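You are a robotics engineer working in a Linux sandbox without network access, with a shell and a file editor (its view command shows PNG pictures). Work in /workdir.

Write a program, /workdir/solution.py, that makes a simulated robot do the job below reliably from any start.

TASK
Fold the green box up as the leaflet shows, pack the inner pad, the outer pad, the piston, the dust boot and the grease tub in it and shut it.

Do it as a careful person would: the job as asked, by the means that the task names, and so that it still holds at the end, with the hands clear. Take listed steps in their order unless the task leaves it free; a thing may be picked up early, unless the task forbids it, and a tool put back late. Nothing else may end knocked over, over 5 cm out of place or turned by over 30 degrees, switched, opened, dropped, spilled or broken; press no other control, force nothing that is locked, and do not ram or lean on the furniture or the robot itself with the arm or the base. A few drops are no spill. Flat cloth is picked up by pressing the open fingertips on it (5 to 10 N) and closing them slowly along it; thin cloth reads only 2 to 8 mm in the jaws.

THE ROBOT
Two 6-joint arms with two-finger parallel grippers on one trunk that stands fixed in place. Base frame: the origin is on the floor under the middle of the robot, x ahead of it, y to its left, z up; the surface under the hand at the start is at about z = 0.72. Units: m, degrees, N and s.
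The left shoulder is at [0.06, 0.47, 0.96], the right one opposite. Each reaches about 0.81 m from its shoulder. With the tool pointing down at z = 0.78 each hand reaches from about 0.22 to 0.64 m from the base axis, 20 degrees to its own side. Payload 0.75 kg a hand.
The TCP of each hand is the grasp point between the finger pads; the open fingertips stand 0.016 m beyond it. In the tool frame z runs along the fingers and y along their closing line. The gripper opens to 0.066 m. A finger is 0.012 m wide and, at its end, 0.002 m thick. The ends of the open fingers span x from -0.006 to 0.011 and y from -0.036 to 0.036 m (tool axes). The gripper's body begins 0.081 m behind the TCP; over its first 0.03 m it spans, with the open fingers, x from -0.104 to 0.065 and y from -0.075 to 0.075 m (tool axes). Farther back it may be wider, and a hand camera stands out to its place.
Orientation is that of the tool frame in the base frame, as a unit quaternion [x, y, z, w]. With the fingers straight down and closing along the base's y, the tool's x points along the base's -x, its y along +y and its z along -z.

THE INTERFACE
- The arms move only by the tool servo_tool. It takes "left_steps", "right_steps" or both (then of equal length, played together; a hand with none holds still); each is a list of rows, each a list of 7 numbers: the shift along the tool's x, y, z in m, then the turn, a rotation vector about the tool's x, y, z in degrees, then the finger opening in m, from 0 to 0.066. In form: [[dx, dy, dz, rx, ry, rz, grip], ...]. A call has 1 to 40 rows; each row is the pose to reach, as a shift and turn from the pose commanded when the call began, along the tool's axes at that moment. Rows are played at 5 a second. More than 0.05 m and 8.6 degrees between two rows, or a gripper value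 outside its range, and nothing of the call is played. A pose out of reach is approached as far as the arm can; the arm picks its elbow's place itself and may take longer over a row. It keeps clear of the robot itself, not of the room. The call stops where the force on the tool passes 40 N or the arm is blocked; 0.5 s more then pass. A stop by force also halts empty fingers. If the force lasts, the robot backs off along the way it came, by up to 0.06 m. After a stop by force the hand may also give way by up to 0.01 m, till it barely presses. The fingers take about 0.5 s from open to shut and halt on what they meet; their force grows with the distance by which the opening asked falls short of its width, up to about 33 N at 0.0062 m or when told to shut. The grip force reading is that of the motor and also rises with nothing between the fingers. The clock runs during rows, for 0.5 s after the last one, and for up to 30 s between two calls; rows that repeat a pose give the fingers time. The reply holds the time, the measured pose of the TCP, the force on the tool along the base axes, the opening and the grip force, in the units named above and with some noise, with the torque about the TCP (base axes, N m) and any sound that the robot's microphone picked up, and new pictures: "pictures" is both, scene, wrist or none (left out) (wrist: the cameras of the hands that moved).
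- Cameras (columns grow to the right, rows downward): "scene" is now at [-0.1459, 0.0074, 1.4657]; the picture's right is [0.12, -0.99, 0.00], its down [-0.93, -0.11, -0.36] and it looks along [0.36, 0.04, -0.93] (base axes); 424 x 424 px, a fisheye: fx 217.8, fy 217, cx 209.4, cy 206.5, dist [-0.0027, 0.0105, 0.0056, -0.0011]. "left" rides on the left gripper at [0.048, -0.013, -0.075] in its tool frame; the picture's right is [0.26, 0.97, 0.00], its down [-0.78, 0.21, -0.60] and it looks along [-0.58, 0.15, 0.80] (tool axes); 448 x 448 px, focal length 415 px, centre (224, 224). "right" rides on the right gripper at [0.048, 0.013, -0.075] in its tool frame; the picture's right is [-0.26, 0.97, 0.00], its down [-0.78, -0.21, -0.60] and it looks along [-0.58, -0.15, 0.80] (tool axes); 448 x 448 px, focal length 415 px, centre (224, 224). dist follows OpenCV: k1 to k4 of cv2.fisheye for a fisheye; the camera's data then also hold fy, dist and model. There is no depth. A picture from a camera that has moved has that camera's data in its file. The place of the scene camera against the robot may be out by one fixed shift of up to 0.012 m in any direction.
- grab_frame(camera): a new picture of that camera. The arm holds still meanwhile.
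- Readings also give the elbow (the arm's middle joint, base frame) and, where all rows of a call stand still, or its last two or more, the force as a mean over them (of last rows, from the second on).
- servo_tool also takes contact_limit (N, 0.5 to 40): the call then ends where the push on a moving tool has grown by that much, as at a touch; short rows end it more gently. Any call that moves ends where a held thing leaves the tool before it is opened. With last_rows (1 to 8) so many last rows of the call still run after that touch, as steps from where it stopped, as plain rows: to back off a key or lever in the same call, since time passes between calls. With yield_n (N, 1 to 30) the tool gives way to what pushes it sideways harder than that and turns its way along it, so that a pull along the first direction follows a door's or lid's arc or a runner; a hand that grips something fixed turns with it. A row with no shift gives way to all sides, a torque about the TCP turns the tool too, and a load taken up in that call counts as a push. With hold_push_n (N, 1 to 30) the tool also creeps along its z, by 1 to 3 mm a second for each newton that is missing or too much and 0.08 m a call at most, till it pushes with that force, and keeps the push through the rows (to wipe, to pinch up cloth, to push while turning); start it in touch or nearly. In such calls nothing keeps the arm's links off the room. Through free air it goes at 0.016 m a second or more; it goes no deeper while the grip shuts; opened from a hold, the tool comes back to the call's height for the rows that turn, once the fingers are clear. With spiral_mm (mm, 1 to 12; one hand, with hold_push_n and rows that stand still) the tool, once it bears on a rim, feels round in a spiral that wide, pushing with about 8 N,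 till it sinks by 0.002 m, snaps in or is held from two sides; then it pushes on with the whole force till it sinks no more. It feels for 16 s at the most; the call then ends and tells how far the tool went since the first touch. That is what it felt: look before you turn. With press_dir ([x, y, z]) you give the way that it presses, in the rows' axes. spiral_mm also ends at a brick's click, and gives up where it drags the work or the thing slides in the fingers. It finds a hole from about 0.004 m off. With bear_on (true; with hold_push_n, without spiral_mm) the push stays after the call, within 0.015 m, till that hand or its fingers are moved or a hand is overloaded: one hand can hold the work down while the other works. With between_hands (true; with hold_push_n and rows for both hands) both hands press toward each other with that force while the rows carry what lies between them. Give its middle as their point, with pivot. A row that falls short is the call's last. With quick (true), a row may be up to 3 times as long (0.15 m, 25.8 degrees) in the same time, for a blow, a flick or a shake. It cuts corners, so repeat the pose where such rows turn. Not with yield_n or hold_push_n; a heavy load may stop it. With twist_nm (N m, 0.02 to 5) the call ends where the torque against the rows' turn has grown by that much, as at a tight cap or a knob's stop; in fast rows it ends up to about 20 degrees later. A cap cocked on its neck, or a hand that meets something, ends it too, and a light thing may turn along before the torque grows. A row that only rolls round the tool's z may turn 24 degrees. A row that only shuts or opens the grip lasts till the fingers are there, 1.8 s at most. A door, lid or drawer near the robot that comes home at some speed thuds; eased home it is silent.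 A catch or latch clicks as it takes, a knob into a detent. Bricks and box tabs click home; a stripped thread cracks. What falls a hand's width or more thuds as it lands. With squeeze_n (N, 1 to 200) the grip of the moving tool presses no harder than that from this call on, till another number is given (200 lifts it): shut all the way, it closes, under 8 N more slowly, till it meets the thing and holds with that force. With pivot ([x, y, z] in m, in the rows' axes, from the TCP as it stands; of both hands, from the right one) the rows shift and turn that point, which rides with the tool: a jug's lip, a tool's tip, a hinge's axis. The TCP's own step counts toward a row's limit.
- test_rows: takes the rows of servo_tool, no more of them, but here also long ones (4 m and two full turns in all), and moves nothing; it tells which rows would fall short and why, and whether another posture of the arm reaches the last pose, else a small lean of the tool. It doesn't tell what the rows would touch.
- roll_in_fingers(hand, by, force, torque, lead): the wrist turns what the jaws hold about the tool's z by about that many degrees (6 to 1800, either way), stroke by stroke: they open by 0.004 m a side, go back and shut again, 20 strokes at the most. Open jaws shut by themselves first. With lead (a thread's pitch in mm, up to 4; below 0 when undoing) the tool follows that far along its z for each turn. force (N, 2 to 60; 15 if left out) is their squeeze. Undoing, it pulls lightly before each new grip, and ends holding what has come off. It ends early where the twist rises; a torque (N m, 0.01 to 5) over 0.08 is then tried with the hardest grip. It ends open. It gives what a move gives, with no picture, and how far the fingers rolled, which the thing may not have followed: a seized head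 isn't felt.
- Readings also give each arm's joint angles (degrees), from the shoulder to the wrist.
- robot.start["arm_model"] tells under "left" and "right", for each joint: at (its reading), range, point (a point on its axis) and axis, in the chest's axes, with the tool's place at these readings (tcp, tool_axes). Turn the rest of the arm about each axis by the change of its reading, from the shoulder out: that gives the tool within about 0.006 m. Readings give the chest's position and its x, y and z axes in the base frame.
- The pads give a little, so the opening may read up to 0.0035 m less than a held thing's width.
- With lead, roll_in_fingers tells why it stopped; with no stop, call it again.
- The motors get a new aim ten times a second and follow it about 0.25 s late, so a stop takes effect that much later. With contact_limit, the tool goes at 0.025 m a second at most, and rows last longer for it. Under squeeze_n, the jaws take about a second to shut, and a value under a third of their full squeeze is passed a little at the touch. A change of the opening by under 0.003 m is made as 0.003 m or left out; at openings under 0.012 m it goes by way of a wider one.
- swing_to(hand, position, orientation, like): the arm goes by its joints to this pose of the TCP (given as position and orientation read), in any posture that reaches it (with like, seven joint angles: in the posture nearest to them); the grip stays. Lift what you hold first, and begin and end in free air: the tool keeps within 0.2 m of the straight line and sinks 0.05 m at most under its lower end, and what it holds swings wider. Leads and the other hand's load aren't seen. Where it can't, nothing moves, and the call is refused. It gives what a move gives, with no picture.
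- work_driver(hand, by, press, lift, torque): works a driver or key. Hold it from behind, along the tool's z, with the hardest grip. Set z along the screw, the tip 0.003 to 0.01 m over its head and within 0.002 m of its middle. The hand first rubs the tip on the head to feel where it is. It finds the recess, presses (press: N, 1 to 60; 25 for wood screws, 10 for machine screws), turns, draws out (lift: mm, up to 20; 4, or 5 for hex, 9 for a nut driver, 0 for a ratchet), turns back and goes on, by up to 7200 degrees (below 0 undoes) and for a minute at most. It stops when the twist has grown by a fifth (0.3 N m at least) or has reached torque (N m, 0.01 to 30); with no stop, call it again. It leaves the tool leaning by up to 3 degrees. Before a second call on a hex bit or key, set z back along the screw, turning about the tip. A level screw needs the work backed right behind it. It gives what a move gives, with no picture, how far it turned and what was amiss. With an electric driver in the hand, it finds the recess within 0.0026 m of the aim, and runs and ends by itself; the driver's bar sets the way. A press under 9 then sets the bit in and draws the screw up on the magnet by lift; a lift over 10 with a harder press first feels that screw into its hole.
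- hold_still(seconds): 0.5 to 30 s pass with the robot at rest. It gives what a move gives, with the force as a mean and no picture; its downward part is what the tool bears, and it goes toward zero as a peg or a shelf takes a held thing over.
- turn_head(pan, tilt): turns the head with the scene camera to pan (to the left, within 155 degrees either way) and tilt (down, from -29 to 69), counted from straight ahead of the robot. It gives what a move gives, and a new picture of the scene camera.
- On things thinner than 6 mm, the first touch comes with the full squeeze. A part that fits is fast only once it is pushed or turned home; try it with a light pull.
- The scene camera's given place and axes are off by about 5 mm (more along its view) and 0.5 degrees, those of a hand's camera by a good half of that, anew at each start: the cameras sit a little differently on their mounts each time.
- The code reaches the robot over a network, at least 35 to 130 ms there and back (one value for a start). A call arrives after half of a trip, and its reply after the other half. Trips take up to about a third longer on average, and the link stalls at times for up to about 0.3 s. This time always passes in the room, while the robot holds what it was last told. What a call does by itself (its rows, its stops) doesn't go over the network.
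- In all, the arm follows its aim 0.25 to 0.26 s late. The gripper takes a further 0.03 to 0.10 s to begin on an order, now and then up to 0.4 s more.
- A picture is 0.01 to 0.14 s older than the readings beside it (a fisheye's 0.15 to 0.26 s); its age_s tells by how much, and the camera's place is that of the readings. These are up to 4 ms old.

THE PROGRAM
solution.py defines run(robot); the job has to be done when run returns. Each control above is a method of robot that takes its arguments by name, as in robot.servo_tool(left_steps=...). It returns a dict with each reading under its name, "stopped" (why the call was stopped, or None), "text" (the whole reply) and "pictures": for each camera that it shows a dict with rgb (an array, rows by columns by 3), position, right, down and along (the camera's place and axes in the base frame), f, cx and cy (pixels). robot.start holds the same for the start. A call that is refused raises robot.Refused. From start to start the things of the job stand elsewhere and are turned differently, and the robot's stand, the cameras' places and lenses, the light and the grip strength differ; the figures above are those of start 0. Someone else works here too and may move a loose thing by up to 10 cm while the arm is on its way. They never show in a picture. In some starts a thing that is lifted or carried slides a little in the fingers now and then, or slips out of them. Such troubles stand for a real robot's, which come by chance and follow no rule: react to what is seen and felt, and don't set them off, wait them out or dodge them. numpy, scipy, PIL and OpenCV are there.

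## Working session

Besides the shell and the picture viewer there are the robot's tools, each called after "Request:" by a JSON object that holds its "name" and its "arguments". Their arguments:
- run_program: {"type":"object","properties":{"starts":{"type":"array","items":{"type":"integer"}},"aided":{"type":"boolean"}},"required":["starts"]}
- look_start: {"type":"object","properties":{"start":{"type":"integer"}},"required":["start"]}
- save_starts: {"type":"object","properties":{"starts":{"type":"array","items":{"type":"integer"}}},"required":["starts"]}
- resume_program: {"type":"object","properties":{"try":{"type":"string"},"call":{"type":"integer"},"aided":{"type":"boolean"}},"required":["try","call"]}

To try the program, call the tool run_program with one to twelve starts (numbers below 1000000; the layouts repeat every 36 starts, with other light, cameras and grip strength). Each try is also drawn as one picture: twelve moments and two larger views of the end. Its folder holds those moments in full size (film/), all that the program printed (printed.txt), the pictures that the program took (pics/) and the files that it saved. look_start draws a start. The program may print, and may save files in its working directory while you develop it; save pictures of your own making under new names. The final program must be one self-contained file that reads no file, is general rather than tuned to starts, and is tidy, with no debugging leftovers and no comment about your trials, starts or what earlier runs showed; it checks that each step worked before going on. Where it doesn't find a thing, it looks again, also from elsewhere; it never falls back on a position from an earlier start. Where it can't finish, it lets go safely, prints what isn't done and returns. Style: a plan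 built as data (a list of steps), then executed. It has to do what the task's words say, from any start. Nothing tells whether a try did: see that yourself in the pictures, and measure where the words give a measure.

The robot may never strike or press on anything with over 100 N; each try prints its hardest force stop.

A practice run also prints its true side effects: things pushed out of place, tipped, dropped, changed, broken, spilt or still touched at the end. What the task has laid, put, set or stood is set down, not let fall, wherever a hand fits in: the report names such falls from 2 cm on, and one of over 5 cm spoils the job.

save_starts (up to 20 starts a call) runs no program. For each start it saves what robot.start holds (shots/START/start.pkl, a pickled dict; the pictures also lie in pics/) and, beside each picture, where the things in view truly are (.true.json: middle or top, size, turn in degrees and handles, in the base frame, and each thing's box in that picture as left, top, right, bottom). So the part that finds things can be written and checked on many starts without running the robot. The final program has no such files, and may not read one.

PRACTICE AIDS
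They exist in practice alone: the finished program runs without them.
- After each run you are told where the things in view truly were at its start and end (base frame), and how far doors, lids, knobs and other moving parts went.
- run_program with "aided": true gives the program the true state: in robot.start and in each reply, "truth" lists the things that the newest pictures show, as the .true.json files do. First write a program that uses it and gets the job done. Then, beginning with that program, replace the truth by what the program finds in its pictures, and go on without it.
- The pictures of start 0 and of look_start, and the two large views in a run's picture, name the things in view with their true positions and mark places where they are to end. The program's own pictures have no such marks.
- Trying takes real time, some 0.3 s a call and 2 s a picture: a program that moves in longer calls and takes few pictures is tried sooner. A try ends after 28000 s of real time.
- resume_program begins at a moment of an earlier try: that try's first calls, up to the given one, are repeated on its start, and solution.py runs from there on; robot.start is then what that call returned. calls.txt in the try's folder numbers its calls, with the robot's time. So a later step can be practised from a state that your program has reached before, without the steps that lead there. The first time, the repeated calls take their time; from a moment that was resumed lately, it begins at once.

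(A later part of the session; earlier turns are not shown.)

```bash
cd /workdir && cat src/a_head.py src/b_kin.py src/c_model.py src/f_rig.py
```

```text
import numpy as np
import cv2
from scipy.spatial.transform import Rotation

HANDS = ('left', 'right')
EX, EY, EZ = np.eye(3)


# ---------------------------------------------------------------- rigid motions

def vec(*v):
    return np.array(v, float)


def unit(v):
    return np.asarray(v, float) / np.linalg.norm(v)


def turn(axis, degrees):
    """The rotation matrix about a unit axis."""
    return cv2.Rodrigues(np.asarray(axis, float) * np.radians(degrees))[0]


def rotvec(R):
    """The rotation vector of a matrix, in radians."""
    return Rotation.from_matrix(R).as_rotvec()


def frame(R=np.eye(3), p=(0, 0, 0)):
    T = np.eye(4)
    T[:3, :3], T[:3, 3] = R, p
    return T


def inv(T):
    return frame(T[:3, :3].T, -T[:3, :3].T @ T[:3, 3])


def apply(T, points):
    return np.asarray(points, float) @ T[:3, :3].T + T[:3, 3]


def hinge(axis, point, degrees):
    """The motion that turns about a line."""
    R = turn(axis, degrees)
    return frame(R, point - R @ point)


def blend(A, B, s):
    """The pose a share s of the way from A to B."""
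    w = rotvec(A[:3, :3].T @ B[:3, :3])
    return frame(A[:3, :3] @ cv2.Rodrigues(w * s)[0], A[:3, 3] + s * (B[:3, 3] - A[:3, 3]))


def wrap(degrees):
    return (degrees + 180) % 360 - 180


# ---------------------------------------------------------------- the arms' geometry

UPPER, ELBOW_SET, FORE, HAND = np.hypot(.3, .06), np.degrees(np.arctan2(.06, .3)), .3, .2
Q_LOW, Q_HIGH = vec(-175, -104, 2, -175, -105, -175), vec(175, 70, 178, 175, 126, 175)
SIDE = {'left': 1., 'right': -1.}
SHOULDER = {h: vec(.06, .47 * SIDE[h], .96) for h in HANDS}
MIRROR = np.diag([1., -1., 1.])


def links(hand, q):
    """The tool's pose, and a point and the axis of each joint, at the joint angles q (degrees)."""
    s = SIDE[hand]
    A = turn(EZ, -s * q[0])
    elbow = SHOULDER[hand] + A @ turn(EY, q[1] + ELBOW_SET) @ EZ * UPPER
    B = A @ turn(EY, q[1] + q[2] - 90)
    wrist = elbow + B[:, 0] * FORE
    C = B @ turn(EX, -s * q[3]) @ turn(EY, q[4])
    T = frame(C @ turn(EX, -s * q[5]) @ turn(EY, 90), wrist + C[:, 0] * HAND)
    points = np.array([SHOULDER[hand], SHOULDER[hand], elbow, wrist, wrist, wrist])
    axes = np.array([-s * EZ, A[:, 1], A[:, 1], -s * B[:, 0], C[:, 1], -s * C[:, 0]])
    return T, points, axes


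def jacobian(hand, q):
    """Shift and turn of the TCP for each radian of each joint."""
    T, points, axes = links(hand, q)
    return np.vstack([np.cross(axes, T[:3, 3] - points).T, axes.T])


def joints_for(hand, T, like=None):
    """The joint angles that give the tool pose T (elbow up), or None if the wrist cannot get there."""
    s = SIDE[hand]
    w = T[:3, 3] - T[:3, 2] * HAND - SHOULDER[hand]
    d = np.linalg.norm(w)
    if not .05 < d < UPPER + FORE - 1e-4:
        return None
    q0 = -s * np.degrees(np.arctan2(w[1], w[0]))
    rise = np.degrees(np.arcsin(w[2] / d))
    q1 = 90 - rise - np.degrees(np.arccos((UPPER ** 2 + d * d - FORE ** 2) / (2 * UPPER * d))) - ELBOW_SET
    q2 = 180 + ELBOW_SET - np.degrees(np.arccos((UPPER ** 2 + FORE ** 2 - d * d) / (2 * UPPER * FORE)))
    M = (turn(EZ, -s * q0) @ turn(EY, q1 + q2 - 90)).T @ T[:3, :3] @ turn(EY, -90)
    a, b, c = np.degrees([np.arctan2(M[1, 0], -M[2, 0]), np.arccos(np.clip(M[0, 0], -1, 1)), np.arctan2(M[0, 1], M[0, 2])])
    both = [vec(q0, q1, q2, -s * a, b, -s * c), vec(q0, q1, q2, wrap(180 - s * a), -b, wrap(180 - s * c))]
    return both[0] if like is None else min(both, key=lambda q: np.abs(q - like).sum())


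def slack(q):
    """How many degrees the joints have left to their limits; a nearly straight elbow or wrist counts as a limit."""
    return -90. if q is None else min((q - Q_LOW).min(), (Q_HIGH - q).min(), q[2] - ELBOW_SET - 10, abs(q[4]) - 9)


# ---------------------------------------------------------------- the box's geometry
# Box axes: origin under the middle of the floor, X along the front wall, Y toward the lid, Z up.

CARD = .003


def _both(half):
    return half + [(-x, y) for x, y in half[::-1]]


def _panels():
    """name: (parent, hinge point, hinge axis, outline), all in the flat blank, from millimetres."""
    table = {
        'floor': (None, (0, 0), EX, _both([(101.5, -76.5), (101.5, 76.5)])),
        'front': ('floor', (0, -76.5), -EX, _both([(101.5, -124.7), (101.5, -76.5)])),
        'top': ('front', (0, -124.7), -EX, _both([(98.5, -131.5), (98.5, -124.7)])),
        'inner': ('top', (0, -131.5), -EX, _both([(38.5, -176.3), (40, -179.3), (71.5, -179.3), (73.5, -176.3), (94.7, -176.3), (98.7, -131.5)])),
        'back': ('floor', (0, 76.5), EX, _both([(101.5, 76.5), (101.5, 124.7)])),
        'lid': ('back', (0, 124.7), EX, _both([(97.5, 124.7), (97.5, 267.8)])),
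        'flap': ('lid', (0, 267.8), EX, _both([(91.8, 267.8), (81, 307.2)])),
    }
    for s, tag in ((-1, 'L'), (1, 'R')):
        def put(name, parent, point, axis, outline):
            table[name + tag] = (parent, (s * point[0], point[1]), axis, [(s * x, y) for x, y in outline][::s])
        put('side', 'floor', (101.5, 0), -s * EY, [(101.5, -73.3), (149.2, -73.3), (149.2, 73.3), (101.5, 73.3)])
        put('fear', 'side' + tag, (126, -73.3), -EX, [(104.3, -132.4), (137, -132.4), (147.2, -113), (147.2, -73.3), (104.3, -73.3)])
        put('bear', 'side' + tag, (126, 73.3), EX, [(104.3, 73.3), (147.2, 73.3), (147.2, 108), (137, 128.3), (104.3, 128.3)])
        put('wing', 'lid', (97.2, 196), -s * EY, [(97.2, 130.5), (103, 131.8), (110, 135.1), (117, 142), (125, 152.9), (137, 173.3), (137, 246), (97.2, 260.1)])
    return {name: (parent, vec(*point, 1.5) / 1000, axis, np.array(outline, float) / 1000)
            for name, (parent, point, axis, outline) in table.items()}


PANELS = _panels()
FOLDS = [name for name in PANELS if name != 'floor']
SLOTS = [np.array([(s * x, y) for x, y in ((37.6, -71.8), (74, -71.8), (74, -67.4), (37.6, -67.4))][::s]) / 1000 for s in (-1, 1)]


def panel_frames(angles):
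    """Where each panel's flat coordinates go in box axes, at these fold angles (degrees)."""
    F = {'floor': np.eye(4)}
    for name in FOLDS:
        parent, point, axis, _ = PANELS[name]
        a = angles.get(name, 0.)
        F[name] = F[parent] @ hinge(axis, point, a) if a else F[parent]
    return F


# ---------------------------------------------------------------- the robot

TABLE = .72
STIFFNESS = vec(200, 280, 380, 40, 100, 20)
FRICTION = vec(.15, 1.1, .45, .3, .35, .25)
SAG = vec(0, 2.7, .7, 0, 0, 0)


class Trouble(Exception):
    """A step did not work."""


class Arm:
    """What is known of one arm: its readings, its last command, and how both differ from the truth."""

    def __init__(self, hand):
        self.hand = hand
        self.errors = np.zeros(15)
        self.mount = CAMERA[hand]
        self.lead = np.array([-FRICTION, FRICTION])
        self.way = np.zeros(6)
        self.q = self.goal = self.command = self.read = self.grip = self.width = None

    def true_pose(self, q, errors=None):
        e = self.errors if errors is None else errors
        return frame(p=e[6:9]) @ links(self.hand, q + np.degrees(e[:6]))[0] @ nudge(e[9:])

    def joints(self, T, like=None):
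        """The joint readings at which the tool truly has the pose T."""
        e = self.errors
        q = joints_for(self.hand, frame(p=-e[6:9]) @ T @ inv(nudge(e[9:])), like)
        return None if q is None else q - np.degrees(e[:6])

    @property
    def pose(self):
        return self.true_pose(self.q)

    @property
    def aim(self):
        return self.true_pose(self.goal)

    def push(self, q, force):
        """How far the joints must be told to go on for the fingertips to push with this force."""
        J = jacobian(self.hand, q)
        lever = links(self.hand, q)[0][:3, :3] @ TIP
        return np.degrees(J.T @ np.r_[force, np.cross(lever, force)] / STIFFNESS)

    def ahead(self, q):
        """The lead that the joints need against their sag, and against their friction the way that they go now."""
        T, points, axes = links(self.hand, q)
        sag = SAG * (np.cross(apply(T, (0, 0, -.1)) - points, EZ) * axes).sum(1)
        return sag + self.lead.mean(0) + self.way * (self.lead[1] - self.lead[0]) / 2


class Rig:
    """Moves the tools along true paths, and takes pictures."""

    def __init__(self, robot):
        self.robot = robot
        self.arm = {h: Arm(h) for h in HANDS}
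        self.scene_error = np.eye(4)
        self.log = []
        self.take(robot.start)
        for arm in self.arm.values():
            arm.command, arm.goal, arm.grip = arm.read, arm.q, arm.width

    def take(self, reply):
        self.reply = reply
        for h, arm in self.arm.items():
            q = np.delete(reply[h + '_joint angles'], 2)
            arm.read = frame(Rotation.from_quat(reply[h + '_orientation']).as_matrix(), reply[h + '_position'])
            J = jacobian(h, q)[:3]
            miss = arm.read[:3, 3] - links(h, q)[0][:3, 3]
            arm.q = q + np.degrees(J.T @ np.linalg.solve(J @ J.T + .05 * np.eye(3), miss))
            arm.width, arm.force = reply[h + '_gripper_width'], np.array(reply[h + '_contact_force'])
        self.log.append(dict(reply={k: v for k, v in reply.items() if k != 'pictures'}, arms={h: dict(q=a.q, goal=a.goal, way=a.way.copy(), command=a.command, pose=a.pose) for h, a in self.arm.items()}))  # DEV

    def swing(self, hand, T):
        arm = self.arm[hand]
        q = joints_for(hand, T)
        self.take(self.robot.swing_to(hand=hand, position=T[:3, 3].tolist(), orientation=Rotation.from_matrix(T[:3, :3]).as_quat().tolist(),
                                      like=np.insert(q, 2, 0).tolist()))
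        arm.way, arm.command, arm.goal = np.zeros(6), T, q

    def send(self, tracks, **options):
        """Plays commanded poses with openings, a list for each hand."""
        length = max(map(len, tracks.values()))
        tracks = {h: track + track[-1:] * (length - len(track)) for h, track in tracks.items()}
        done = 0
        while done < length:
            count = min(40, length - done)
            for h, track in tracks.items():
                for k in range(1, count):
                    if np.linalg.norm(rotvec(self.arm[h].command[:3, :3].T @ track[done + k][0][:3, :3])) > np.radians(100):
                        count = min(count, k)
            steps = {}
            for h, track in tracks.items():
                moves = [(inv(self.arm[h].command) @ T, grip) for T, grip in track[done:done + count]]
                steps[h + '_steps'] = [[*D[:3, 3].tolist(), *np.degrees(rotvec(D[:3, :3])).tolist(), float(grip)] for D, grip in moves]
                self.arm[h].command, self.arm[h].grip = track[done + count - 1]
            self.take(self.robot.servo_tool(**steps, **options))
            done += count
            if self.reply['stopped']:
                print('stopped:', self.reply['stopped'])
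                for h in tracks:
                    arm = self.arm[h]
                    arm.command, arm.goal, arm.way = arm.read, arm.q, np.zeros(6)
                return False
        return True

    def track(self, hand, joints, grip=None, force=None):
        """The commands that take the joints through these readings."""
        arm = self.arm[hand]
        grips = np.broadcast_to(arm.grip if grip is None else grip, len(joints))
        forces = np.broadcast_to(np.zeros(3) if force is None else force, (len(joints), 3))
        rows, last, held = [], arm.command, arm.goal.copy()
        for q, grip, force in zip(joints, grips, forces):
            moved = np.abs(q - held) > .12
            arm.way, held = np.where(moved, np.sign(q - held), arm.way), np.where(moved, q, held)
            T = links(hand, q + arm.ahead(q) + arm.push(q, force))[0]
            D = inv(last) @ T
            n = int(max(np.linalg.norm(D[:3, 3]) / .049, np.degrees(np.linalg.norm(rotvec(D[:3, :3]))) / 8.5)) + 1
            rows += [(blend(last, T, k / n), grip) for k in range(1, n + 1)]
            last = T
        arm.goal = joints[-1]
        return rows

    def line(self, hand, poses, step=.025):
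        """Joint readings along straight lines through these true poses."""
        arm = self.arm[hand]
        A, joints = arm.aim, [arm.goal]
        for B in poses:
            n = int(max(np.linalg.norm(B[:3, 3] - A[:3, 3]) / step, np.degrees(np.linalg.norm(rotvec(A[:3, :3].T @ B[:3, :3]))) / min(6.5, step * 500))) + 1
            for k in range(1, n + 1):
                joints.append(arm.joints(blend(A, B, k / n), joints[-1]))
                if slack(joints[-1]) < 1:
                    raise Trouble(f'the {hand} hand cannot reach {B[:3, 3].round(3)}')
            A = B
        return joints[1:]

    def sweep(self, hand, q):
        """Joint readings along a straight line in the joints."""
        start = self.arm[hand].goal
        poses = [links(hand, start + (q - start) * s)[0] for s in np.linspace(0, 1, 13)]
        cost = max(max(np.linalg.norm(B[:3, 3] - A[:3, 3]) / .04, np.degrees(np.linalg.norm(rotvec(A[:3, :3].T @ B[:3, :3]))) / 7.5)
                   for A, B in zip(poses, poses[1:]))
        n = int(12 * cost) + 1
        return [start + (q - start) * k / n for k in range(1, n + 1)]

    def move(self, hand, poses, step=.025, grip=None, force=None, **options):
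        poses = poses if isinstance(poses, list) else [poses]
        return self.send({hand: self.track(hand, self.line(hand, poses, step), grip, force)}, **options)

    def settle(self, hand, within=.0012, tries=3):
        """In free air: brings the joints to their goal, and learns their friction on the way."""
        arm = self.arm[hand]
        for _ in range(tries):
            miss = arm.goal - arm.q
            if np.linalg.norm(apply(arm.aim, TIP) - apply(arm.pose, TIP)) < within:
                break
            for j in np.flatnonzero(np.abs(miss) > .1):
                if arm.way[j]:
                    arm.lead[int(arm.way[j] > 0), j] += .5 * miss[j]
                arm.way[j] = np.sign(miss[j])
            self.send({hand: self.track(hand, [arm.goal])})

    def look(self, camera):
        """A new picture, with the camera where it truly is."""
        reply = self.robot.grab_frame(camera=camera)
        view = View(reply['pictures'][camera])
        if camera == 'scene':
            view.pose = view.pose @ self.scene_error
        else:
            arm = self.arm[camera]
            view.hand, view.q = camera, arm.q
            view.pose = arm.pose @ arm.mount
            view.hidden = finger_mask(view, arm.mount, arm.width)
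        self.log.append(dict(snap=camera, pic=reply['pictures'][camera], truth=reply.get('truth'), pose=view.pose, hidden=np.packbits(view.hidden > 0), q=getattr(view, 'q', None)))  # DEV
        return view


def tool_pose(tip, z, y, finger=0, width=0.):
    """The tool's pose with a fingertip (the one at +y or -y; 0 for the middle) at tip, its z as given and its y as near to y as may be."""
    z = unit(z)
    y = unit(np.asarray(y, float) - z * np.dot(y, z))
    R = np.array([np.cross(y, z), y, z]).T
    return frame(R, tip - R @ (TIP + EY * finger * width / 2))


PARK = {h: tool_pose((.33, .47 * SIDE[h], 1.03), -EZ, EY) for h in HANDS}


def calibrate(rig, views, scene, pose):
    """Finds the errors of both arms' readings, and of the scene camera's place, from pictures of the flat blank. Gives the blank's pose."""
    for h, arm in rig.arm.items():
        arm.mount = find_mount(h, [v for v in views if v.hand == h])
    spread = np.r_[np.tile(np.r_[np.radians([.8, 1, 1, 2.5, 2, 2.5]), [.004] * 3, [.004] * 3, [.006] * 3], 2), .02, .02, .05]

    def unpack(x):
        return {'left': x[:15], 'right': x[15:30]}, frame(turn(EZ, yaw_of(pose) + np.degrees(x[32])), pose[:3, 3] + (x[30], x[31], 0))

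    x, seen = np.zeros(33), []
    for rough in (True, False):
        errors, box = unpack(x)
        seen = []
        for view in views:
            arm = rig.arm[view.hand]
            view.pose, view.hidden = arm.true_pose(view.q, errors[view.hand]) @ arm.mount, finger_mask(view, arm.mount, WIDE)
            guess = find_blank(view, TABLE, box, .07)[0] if rough else box
            fit = Fit([view], guess, box_spread=(1e-5, .01), camera_spread=(.02, 4.), reaches=(24, 16, 12, 8, 5, 3, 3) if rough else (8, 5, 3, 3))
            if fit.count > 60 and fit.share > .6:
                spread_of_view = np.linalg.inv(fit.information[6:, 6:] + np.eye(6)) + np.diag([.0005 ** 2] * 3 + [.0015 ** 2] * 3)
                seen.append((view, inv(fit.cameras[0]) @ fit.pose, np.linalg.cholesky(np.linalg.inv(spread_of_view)).T))

        def misses(x):
            errors, box = unpack(x)
            out = [x / spread]
            for view, box_in_camera, weight in seen:
                arm = rig.arm[view.hand]
                D = box_in_camera @ inv(box) @ arm.true_pose(view.q, errors[view.hand]) @ arm.mount
                out.append(weight @ np.r_[D[:3, 3], cv2.Rodrigues(D[:3, :3])[0][:, 0]])
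            return np.concatenate(out)

        for scale in (100, 10, 3, 3):
            r = misses(x)
            J = np.array([(misses(x + 1e-6 * e) - r) / 1e-6 for e in np.eye(33)]).T
            w = np.r_[np.ones(33), np.repeat(1 / (1 + (r[33:].reshape(-1, 6) ** 2).mean(1) / scale ** 2), 6)]
            x = x - np.linalg.solve(J.T @ (J * w[:, None]), J.T @ (w * r))
    errors, box = unpack(x)
    for h, arm in rig.arm.items():
        arm.errors = errors[h]
    print('calibration', [v.hand[0] for v, _, _ in seen], np.sqrt((r[33:].reshape(-1, 6) ** 2).mean(1)).round(1))  # DEV
    scene.pose = scene.pose @ inv(rig.scene_error)
    given = scene.pose
    scene.pose = box @ inv(pose) @ given
    fit = Fit([scene], box, box_spread=(1e-5, .01), camera_spread=(.01, .7))
    rig.scene_error = inv(given) @ fit.cameras[0]
    scene.pose = fit.cameras[0]
    return box, {h: sum(v.hand == h for v, _, _ in seen) for h in HANDS}
```

```bash
cd /workdir && cat src/d_see.py src/e_fit.py exp/devkit.py exp/side1.py dev.py
```

```text
# ---------------------------------------------------------------- pictures

class View:
    """One picture with its camera."""

    def __init__(self, picture, pose=None, own_fingers=None):
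        self.rgb = np.asarray(picture['rgb'], np.float32)
        self.pose = frame(np.array([picture[k] for k in ('right', 'down', 'along')]).T, picture['position']) if pose is None else pose
        self.focal = vec(picture['f'], picture.get('fy', picture['f']))
        self.centre = vec(picture['cx'], picture['cy']) - .5
        self.dist = np.asarray(picture['dist'], float) if picture.get('model') == 'fisheye' else None
        r, g, b = cv2.split(cv2.GaussianBlur(self.rgb, (0, 0), .7))
        self.light = (r + g + b) / 3
        self.green = np.clip(np.minimum(g - (r + b) / 2, g - r + .3 * self.light), 0, None)
        self.share = self.green / (self.light + 8)
        self.hidden = np.zeros(self.light.shape, np.float32) if own_fingers is None else own_fingers

    def pixels(self, P):
        """Where points, given in camera axes, lie in the picture."""
        if self.dist is None:
            return P[..., :2] / np.maximum(P[..., 2:], 1e-3) * self.focal + self.centre
        r = np.maximum(np.linalg.norm(P[..., :2], axis=-1, keepdims=True), 1e-9)
        t = np.arctan2(r, P[..., 2:])
        return P[..., :2] / r * t * np.polyval([*self.dist[::-1], 1], t * t) * self.focal + self.centre

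    def rays(self, uv):
        """The directions, in camera axes, of these pixels."""
        m = (uv - self.centre) / self.focal
        if self.dist is None:
            d = np.concatenate([m, np.ones_like(m[..., :1])], -1)
            return d / np.linalg.norm(d, axis=-1, keepdims=True)
        r = np.maximum(np.linalg.norm(m, axis=-1, keepdims=True), 1e-9)
        t = r
        for _ in range(4):
            t = r / np.polyval([*self.dist[::-1], 1], t * t)
        return np.concatenate([m / r * np.sin(t), np.cos(t)], -1)

    def project(self, P):
        return self.pixels(apply(inv(self.pose), P))

    def onto(self, uv, height):
        """Where the pixels' rays meet a level plane."""
        d = self.rays(np.asarray(uv, float)) @ self.pose[:3, :3].T
        return self.pose[:3, 3] + d * (height - self.pose[2, 3]) / np.minimum(d[..., 2:], -1e-3)

    def inside(self, uv, margin=3):
        return ((uv > margin) & (uv < np.array(self.light.shape[::-1]) - 1 - margin)).all(-1)


def sample(image, uv):
    uv = np.asarray(uv, np.float32)
    shape = uv.shape[:-1]
    if uv.size == 0:
        return np.zeros(shape + image.shape[2:], np.float32)
    grid = uv if uv.ndim == 3 else uv.reshape(-1, 1, 2)
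    return cv2.remap(image, grid[..., 0], grid[..., 1], cv2.INTER_LINEAR, borderMode=cv2.BORDER_REPLICATE).reshape(shape + image.shape[2:])


def _rim(outline, hole=False, step=.004):
    """Points along an outline, with the outward direction at each."""
    points, normals = [], []
    for a, b in zip(outline, np.roll(outline, -1, 0)):
        n = int(round(np.linalg.norm(b - a) / step))
        d = unit(b - a) * (-1 if hole else 1)
        points += [a + (b - a) * (k + .5) / n for k in range(n)]
        normals += [(d[1], -d[0])] * n
    return np.array(points), np.array(normals)


def _stencil(name):
    """A panel as a mask of two cells a millimetre, and the corner where it begins."""
    outline = PANELS[name][3]
    corner = outline.min(0) - .002
    mask = np.zeros(np.ceil((outline.max(0) + .002 - corner) * 2000).astype(int)[::-1], np.uint8)
    for shape, value in [(outline, 1)] + [(slot, 0) for slot in SLOTS if name == 'floor']:
        cv2.fillPoly(mask, [np.round((shape - corner) * 32000).astype(np.int32)], value, shift=4)
    return mask, corner


NAMES = list(PANELS)
STENCILS = [_stencil(name) for name in NAMES]
_rims = [(k, *_rim(PANELS[name][3])) for k, name in enumerate(NAMES)] + [(0, *_rim(slot, True)) for slot in SLOTS]
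RIM_PANEL = np.concatenate([np.full(len(p), k) for k, p, n in _rims])
RIM_POINT = np.vstack([p for k, p, n in _rims])
RIM_NORMAL = np.vstack([n for k, p, n in _rims])


def _carries(fold, name):
    return name is not None and (name == fold or _carries(fold, PANELS[name][0]))


CARRIES = {fold: np.array([_carries(fold, name) for name in NAMES]) for fold in FOLDS}


def cast(to_camera, rays):
    """For each ray the first panel that it meets (-1 for none) and how far off; to_camera holds each panel's frame."""
    hit, depth = np.full(len(rays), -1), np.full(len(rays), np.inf)
    for k, (mask, corner) in enumerate(STENCILS):
        T = inv(to_camera[k])
        o, d = T[:3, 3], rays @ T[:3, :3].T
        t = ((CARD if o[2] > CARD / 2 else 0.) - o[2]) / np.where(np.abs(d[:, 2]) < 1e-6, 1e-6, d[:, 2])
        cell = np.clip(np.round((o[:2] + d[:, :2] * t[:, None] - corner) * 2000), 0, np.array(mask.shape[::-1]) - 1).astype(int)
        near = (mask[cell[:, 1], cell[:, 0]] > 0) & (t > .01) & (t < depth)
        hit[near], depth[near] = k, t[near]
    return hit, depth


def visible_rim(view, box_to_camera, frames):
    """The rim points that the camera should see: their panels, places in camera axes, pixels,
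    outward directions in the picture, and the panel seen just outside of each (-1 for none)."""
    to_camera = np.array([box_to_camera @ frames[name] for name in NAMES])
    eye = np.array([inv(T)[2, 3] for T in to_camera]) - CARD / 2
    local = np.column_stack([RIM_POINT, np.where(eye > 0, CARD, 0.)[RIM_PANEL]])
    R = to_camera[RIM_PANEL, :3, :3]
    P = np.einsum('nij,nj->ni', R, local) + to_camera[RIM_PANEL, :3, 3]
    out = np.einsum('nij,nj->ni', R[:, :, :2], RIM_NORMAL)
    along = np.einsum('nij,nj->ni', R[:, :, :2], RIM_NORMAL[:, ::-1] * (-1, 1))
    uv = view.pixels(P)
    keep = (P[:, 2] > .03) & view.inside(uv) & (np.abs(eye)[RIM_PANEL] > .12 * np.linalg.norm(P, axis=1))
    panel, P, uv, out, along = RIM_PANEL[keep], P[keep], uv[keep], out[keep], along[keep]
    normal = (view.pixels(P + 1e-4 * along) - uv)[:, ::-1] * (1, -1)
    normal /= np.maximum(np.linalg.norm(normal, axis=1, keepdims=True), 1e-9)
    normal *= np.sign((normal * (view.pixels(P + 1e-4 * out) - uv)).sum(1))[:, None]
    hit, _ = cast(to_camera, view.rays(np.vstack([uv - 2 * normal, uv + 2 * normal])))
    own, beyond = np.split(hit, 2)
    keep = own == panel
    return panel[keep], P[keep], uv[keep], normal[keep], beyond[keep]


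def green_edges(view, uv, normal, reach):
    """How far along each normal the green ends, and whether such an edge was found."""
    steps = np.arange(-reach - 2, reach + 2.01, .5)
    line = uv[:, None] + normal[:, None] * steps[:, None]
    green, share, hidden = sample(view.green, line), sample(view.share, line), sample(view.hidden, line)
    inner, outer = green[:, :-8], green[:, 8:]
    at = steps[4:-4]
    fall = (green[:, 3:-5] - green[:, 5:-3]) / (inner + 4)
    good = (share[:, :-8] > .16) & (outer < .55 * inner) & (hidden[:, 8:] < .5) & (hidden[:, :-8] < .5) & view.inside(line[:, 4:-4])
    score = np.where(good, fall * np.exp(-.7 * (at / reach) ** 2), 0)
    k = np.clip(score.argmax(1), 1, len(at) - 2)
    rows = np.arange(len(uv))
    slope = green[:, 3:-5] - green[:, 5:-3]
    a, b, c = slope[rows, k - 1], slope[rows, k], slope[rows, k + 1]
    fine = np.clip(.5 * (a - c) / np.minimum(a - 2 * b + c, -1e-6), -1, 1)
    return at[k] + .5 * fine, score[rows, k] > .06


# ---------------------------------------------------------------- the fingers in their own camera

CAMERA = {'left': frame(Rotation.from_rotvec([-31.17, -23.97, 72.38], degrees=True).as_matrix(), (.048, -.013, -.0745)),
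          'right': frame(Rotation.from_rotvec([-25.65, -33.36, 100.75], degrees=True).as_matrix(), (.048, .013, -.0745))}
TIP = vec(.003, 0, .016)
WIDE = .066


def nudge(x):
    """The small motion with shift x[:3] and rotation vector x[3:]."""
    return frame(cv2.Rodrigues(np.asarray(x[3:6], float))[0], x[:3])


def finger_corners(side, width):
    return np.array([(x, side * (width / 2 + y), z) for z, xs, ys in ((.016, (-.002, .0076), (0, .003)), (-.045, (-.025, .029), (.005, .029)))
                     for x in xs for y in ys])


def finger_mask(view, mount, width, margin=4):
    mask = np.zeros(view.light.shape, np.uint8)
    for side in (-1, 1):
        uv = view.pixels(apply(inv(mount), finger_corners(side, width)))
        cv2.fillConvexPoly(mask, cv2.convexHull(np.round(uv).astype(np.int32)), 1)
    return cv2.dilate(mask, np.ones((2 * margin + 1,) * 2)).astype(np.float32)


def find_mount(hand, views):
    """Where the camera sits on the hand, from the outline of the open fingers in its pictures."""
    rows = []
    for s in (-1, 1):
        a, b, c = vec(-1.9, s * 33, 16), vec(7.6, s * 33, 16), vec(7.6, s * 36.4, 16)
        for start, way, spread in ((a, vec(-.364, s * .102, -1), np.linspace(1.5, 30, 20)), (a, b - a, np.linspace(.2, .8, 8)),
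                                   (c, vec(.204, s * .425, -1), np.linspace(1.5, 14, 12))):
            rows += [(start + way * t, way, vec(2.5, s * 37, -5)) for t in spread]
    points, ways, middles = (np.array(column) / 1000 for column in zip(*rows))
    light = np.percentile([v.light for v in views], 75, axis=0).astype(np.float32)
    spread, x = vec(.0025, .0025, .0025, .003, .003, .003), np.zeros(6)

    def seen(P, x):
        return views[0].pixels(apply(inv(CAMERA[hand] @ nudge(x)), P))

    for reach in (35, 25, 12, 6, 3, 3):
        uv = seen(points, x)
        normal = (seen(points + .01 * ways, x) - uv)[:, ::-1] * (1, -1)
        normal *= (np.sign((normal * (uv - seen(middles, x))).sum(1)) / np.linalg.norm(normal, axis=1))[:, None]
        steps = np.arange(-reach - 2, reach + 2.1, .25)
        profile = sample(light, uv[:, None] + normal[:, None] * steps[:, None])
        dark, bright = profile[:, :-16], profile[:, 16:]
        score = (profile[:, 10:-6] - profile[:, 6:-10]) / (dark + 15) * (dark < 55) * (bright > 1.5 * dark + 8)
        slope = (profile[:, 10:-6] - profile[:, 6:-10]) * (score > .5 * score.max(1, keepdims=True))
        offset, found = steps[8:-8][slope.argmax(1)], score.max(1) > .15
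        J = np.array([((seen(points, x + 1e-5 * e) - uv) * normal).sum(1) / 1e-5 for e in np.eye(6)]).T
        x = x + robust_step(J[found], offset[found], max(.5, reach / 5), np.diag(spread ** -2), -x)[0]
    return CAMERA[hand] @ nudge(x)


def robust_step(J, error, scale, prior, pull):
    """A least squares step that discounts outliers; the prior pulls toward the step pull. Also gives the weighted normal matrix."""
    step = np.zeros(J.shape[1])
    for k in (3, 2, 1, 1, 1):
        weight = 1 / (1 + ((error - J @ step) / (k * scale)) ** 2) / (3 * scale ** 2)
        H = J.T @ (J * weight[:, None])
        step = np.linalg.solve(H + prior, J.T @ (weight * error) + prior @ pull)
    return step, H


# ---------------------------------------------------------------- fitting the box to pictures

class Fit:
    """The box's pose and fold angles, and a small correction of each camera, fitted to the edges in pictures."""

    def __init__(self, views, pose, angles=(), loose=(), box_spread=(.004, 2.), camera_spread=(.0012, .25), reaches=(12, 8, 5, 3, 3)):
        self.views, self.pose, self.angles, self.loose = views, pose.copy(), dict(angles), dict(loose)
        self.cameras = [v.pose.copy() for v in views]
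        shift, yaw = box_spread
        spread = [shift, shift, .0004, .002, .002, np.radians(yaw)] + [np.radians(s) for s in self.loose.values()]
        spread += ([camera_spread[0]] * 3 + [np.radians(camera_spread[1])] * 3) * len(views)
        prior, total = np.diag(np.array(spread) ** -2.), np.zeros(len(spread))
        first = 6 + len(self.loose)
        for reach in reaches:
            J, error = self.measure(reach, len(spread))
            step, self.information = robust_step(J, error, max(.5, reach / 4), prior, -total)
            total += step
            self.pose = self.pose @ nudge(step[:6])
            for name, change in zip(self.loose, step[6:first]):
                self.angles[name] = self.angles.get(name, 0.) + np.degrees(change)
            self.cameras = [C @ nudge(step[first + 6 * k:]) for k, C in enumerate(self.cameras)]
        self.close = np.abs(error - J @ step) < 1.2
        self.count, self.share = int(self.close.sum()), self.close.sum() / max(self.expected, 1)
        self.doubt = dict(zip(self.loose, np.degrees(np.sqrt(np.diag(np.linalg.inv(self.information + prior))[6:first]))))

    def measure(self, reach, size):
        frames = panel_frames(self.angles)
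        rows, errors, self.expected = [], [], 0
        for k, (view, camera) in enumerate(zip(self.views, self.cameras)):
            T = inv(camera) @ self.pose
            panel, P, uv, normal, beyond = visible_rim(view, T, frames)
            use = (beyond < 0) & (sample(view.hidden, uv) < .5)
            self.expected += use.sum()
            offset, found = green_edges(view, uv[use], normal[use], reach if view.dist is None else max(2, reach / 3))
            panel, P, uv, normal = (a[use][found] for a in (panel, P, uv, normal))
            G = np.stack([((view.pixels(P + 1e-5 * e) - uv) * normal).sum(1) / 1e-5 for e in np.eye(3)], 1)
            Pb, Gb = apply(inv(T), P), G @ T[:3, :3]
            J = np.zeros((len(P), size))
            J[:, :6] = np.hstack([Gb, np.cross(Pb, Gb)])
            for j, name in enumerate(self.loose):
                parent, point, axis, _ = PANELS[name]
                J[:, 6 + j] = np.cross(Pb - apply(frames[parent], point), Gb) @ (frames[parent][:3, :3] @ axis) * CARRIES[name][panel]
            column = 6 + len(self.loose) + 6 * k
            J[:, column:column + 6] = -np.hstack([G, np.cross(P, G)])
            rows.append(J)
            errors.append(offset[found])
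        return np.vstack(rows), np.concatenate(errors)


def find_blank(view, table, guess=None, reach=None):
    """The flat blank's pose as one picture has it, by a search over places and turns, and how well it matches."""
    cell = .004
    middle = vec(.4, .15) if guess is None else guess[:2, 3]
    half = int(((reach or .35) + .33) / cell)
    x, y = np.meshgrid(*[middle[k] + cell * np.arange(-half, half + 1) for k in (0, 1)])
    P = apply(inv(view.pose), np.stack([x, y, np.full(x.shape, table + CARD)], -1))
    uv = view.pixels(P)
    known = view.inside(uv) & (P[..., 2] > .02) & (sample(view.hidden, uv) < .5)
    red, blue = sample(view.rgb[..., 0], uv), sample(view.rgb[..., 2], uv)
    green = sample(view.share, uv) > .18
    evidence = (known * (green - 1. * (~green & (red > 1.25 * blue + 5)))).astype(np.float32)
    size = int(.33 / cell)
    yaw0 = 0. if guess is None else yaw_of(guess)
    best = (-np.inf, None)
    for yaw in yaw0 + (np.arange(-180, 180, 3.) if guess is None else np.arange(-9, 9.1, 1.5)):
        shape = np.zeros((2 * size + 1,) * 2, np.uint8)
        for _, _, _, outline in PANELS.values():
            cv2.fillPoly(shape, [np.round((outline @ turn(EZ, yaw)[:2, :2].T / cell + size) * 16).astype(np.int32)], 1, shift=4)
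        match = cv2.matchTemplate(evidence, shape.astype(np.float32), cv2.TM_CCORR) / shape.sum()
        row, column = np.unravel_index(match.argmax(), match.shape)
        if match[row, column] > best[0]:
            best = (match[row, column], frame(turn(EZ, yaw), (x[0, column + size], y[row + size, 0], table)))
    return best[1], best[0]


def yaw_of(T):
    return np.degrees(np.arctan2(T[1, 0], T[0, 0]))


import pickle, base64, zlib
class Counted:
    def __init__(s, robot, n=0): s.r, s.n, s.start, s.Refused = robot, n, robot.start, robot.Refused
    def __getattr__(s, k):
        f = getattr(s.r, k)
        def g(*a, **kw):
            s.n += 1
            return f(*a, **kw)
        return g
def ckpt(rig, state, name):
    pickle.dump(dict(n=rig.robot.n, arms={h: vars(a) for h, a in rig.arm.items()}, scene_error=rig.scene_error, state=state), open(f'ck_{name}.pkl', 'wb'))
    print('CKPT', name, 'call', rig.robot.n)
def restore(robot):
    d = pickle.loads(zlib.decompress(base64.b64decode(RESUME)))
    rig = Rig(Counted(robot, d['n']))
    for h, a in rig.arm.items(): vars(a).update(d['arms'][h])
    rig.scene_error = d['scene_error']
    return rig, d['state']
SHORT = {'left side': 'sideL', 'right side': 'sideR', 'front wall': 'front', 'wall top': 'top', 'inner wall': 'inner', 'back wall': 'back', 'lid': 'lid', 'lid flap': 'flap',
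         'left front ear': 'fearL', 'right front ear': 'fearR', 'left back ear': 'bearL', 'right back ear': 'bearR', 'left lid wing': 'wingL', 'right lid wing': 'wingR'}
def truth_of(truth):
    A, B = {}, None
    for t in truth or []:
        if 'now' in t and t['name'][10:] in SHORT: A[SHORT[t['name'][10:]]] = t['now']
        if t['name'] == 'green box': B = t
    return A, B
def say(rig, tag, hand=None, box=None):
    A, B = truth_of(rig.reply.get('truth'))
    s = f'{tag:10s}'
    if hand:
        a = rig.arm[hand]; tip = apply(inv(box) @ a.pose, TIP) * 1000; aim = apply(inv(box) @ a.aim, TIP) * 1000
        s += ' tip %.0f %.0f %.1f miss %.1f %.1f %.1f' % (*tip, *(tip - aim)) + ' F %.0f %.0f %.0f' % tuple(box[:3, :3].T @ a.force) + ' w %.1f' % (a.width * 1000)
    s += ' | ' + ' '.join(f'{k} {v:.0f}' for k, v in A.items() if abs(v) > .7)
    if B: s += ' | %.0f %.0f %.0f y%.0f t%.0f' % (*np.array(B['centre']) * 1000, B['yaw'], B['tilt'])
    for k in rig.reply:
        if 'sound' in k or 'hear' in k: s += f' {k}={rig.reply[k]}'
    print(s)
def save(rig): pickle.dump(rig.log, open('log.pkl', 'wb'))
def aim_camera(rig, h, eye, target, roll):
    best = None
    for a in range(0, 360, 6):
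        z = unit(np.asarray(target) - eye); y = turn(z, a) @ unit(np.cross(z, (.3, .5, .81)))
        T = frame(np.array([np.cross(y, z), y, z]).T, eye) @ inv(CAMERA[h]); q = rig.arm[h].joints(T)
        if slack(q) < 3 or q[4] < 12: continue
        c = abs(q[5] - roll) + .5 * abs(q[3])
        if best is None or c < best[0]: best = (c, q)
def go(rig, h, q, grip=None):
    if q.shape == (4, 4): q = rig.arm[h].joints(q)
    return rig.send({h: rig.track(h, rig.sweep(h, q), grip)})
def startup(robot):
    rig = Rig(Counted(robot))
    for h in HANDS: rig.swing(h, PARK[h])
    rig.take(rig.robot.turn_head(pan=10, tilt=58)); scene = View(rig.reply['pictures']['scene'])
    B, m = find_blank(scene, TABLE); B = Fit([scene], B, box_spread=(.02, 5), camera_spread=(1e-4, .01)).pose
    views = []
    for h, spec in (('left', (((-.06, .16, .27), (0, .1), -70), ((0, .1, .3), (0, 0), 0), ((-.05, .12, .28), (0, .05), 80))),
                    ('right', (((-.02, -.2, .26), (0, -.03), -60), ((-.14, -.2, .22), (0, -.03), 0), ((-.1, -.16, .27), (0, 0), 70)))):
        for eye, tgt, roll in spec:
            q = aim_camera(rig, h, apply(B, eye), apply(B, (*tgt, 0)), roll)
            if q is None: print('no view', h, eye); continue
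            go(rig, h, q); rig.send({h: rig.track(h, [q])}); views.append(rig.look(h))
        go(rig, h, PARK[h])
    box, n = calibrate(rig, views, scene, B)
    return rig, box
def run(robot):
    rig, B = restore(robot)
    for a in rig.arm.values(): a.lead = np.array([-FRICTION, FRICTION])
    try:
        L, R = 'left', 'right'
        rig.look('scene')
        hold = lambda z: B @ tool_pose((.02, -.04, z), (.15, .35, -.92), (-1, .5, 0))
        print(rig.arm[R].joints(hold(0)).round())
        go(rig, R, hold(.08), 0.); rig.move(R, hold(.015)); rig.settle(R); say(rig, 'hover', R, B)
        rig.move(R, hold(.004), .004); say(rig, 'touch', R, B)
        rig.send({R: rig.track(R, [rig.arm[R].goal] * 2, force=(0, 0, -10))}); say(rig, 'press', R, B)
        ckpt(rig, B, 'hold')
        lean = np.radians(20)
        P = lambda u, z: B @ tool_pose((-.1015 - u / 1000, .045, z / 1000), (np.sin(lean), -.15, -np.cos(lean)), (1, 0, 0), -1, WIDE)
        print(rig.arm[L].joints(P(58, 0)).round())
        go(rig, L, P(58, 80), WIDE); rig.move(L, P(56, 10)); rig.settle(L); say(rig, 'hover', L, B); rig.look(L); rig.look('scene')
        rig.move(L, P(56, 0), .004, force=(0, 0, -2)); say(rig, 'touch', L, B)
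        for u in (50, 47, 44): rig.move(L, P(u, 0), .003, force=(0, 0, -2)); say(rig, f'u{u}', L, B)
        for u, z in ((44, 3), (43, 7), (42, 14), (25, 16), (12, 22), (1.5, 28), (30, 30), (-8, 28), (30, 30), (-20, 26), (30, 30), (-30, 20), (30, 30)):
            rig.move(L, P(u, z), .006); say(rig, f'{u},{z}', L, B)
        rig.take(rig.robot.hold_still(seconds=10)); say(rig, '10s', L, B)
        rig.look(L); rig.look('scene')
    finally:
        save(rig)
import glob,os,sys,pickle,json
_here=os.path.dirname(os.path.abspath(__file__))
for _f in sorted(glob.glob(_here+'/src/[a-y]_*.py')): exec(compile(open(_f).read(),_f,'exec'))
np.set_printoptions(precision=3,suppress=True,linewidth=170)
def load(run): return pickle.load(open(glob.glob(f"{_here}/runs/{int(run):03d}_*")[0]+"/log.pkl","rb"))
def sheet(ims,cols,path='v/a.png',scale=1.):
    ims=[cv2.resize(i,None,fx=scale,fy=scale,interpolation=cv2.INTER_CUBIC if scale>1 else cv2.INTER_AREA) for i in ims]
    H=max(i.shape[0] for i in ims); W=max(i.shape[1] for i in ims); rows=-(-len(ims)//cols)
    g=np.zeros((H*rows,W*cols,3),np.uint8)
    for k,i in enumerate(ims): g[k//cols*H:k//cols*H+i.shape[0],k%cols*W:k%cols*W+i.shape[1]]=i
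    cv2.imwrite(path,g[...,::-1])
def gam(i,g=.6): return (255*(i/255.)**g).astype(np.uint8)
def draw(view,C,B,angles={},scale=1):
    im=cv2.resize(gam(np.clip(view.rgb,0,255),.75),None,fx=scale,fy=scale,interpolation=cv2.INTER_CUBIC)
    panel,P,uv,n,beyond=visible_rim(view,inv(C)@B,panel_frames(angles))
    for (u,v),b in zip((uv+.5)*scale-.5,beyond): cv2.circle(im,(int(round(u)),int(round(v))),1 if scale>1.9 else 0,(255,0,255) if b<0 else (255,255,0),-1)
    return im
def view_of(e):
    v=View(e['pic'],e['pose']); v.hidden=np.unpackbits(e['hidden'])[:v.light.size].reshape(v.light.shape).astype(np.float32); v.hand=e['snap']; v.q=e['q']; return v
```

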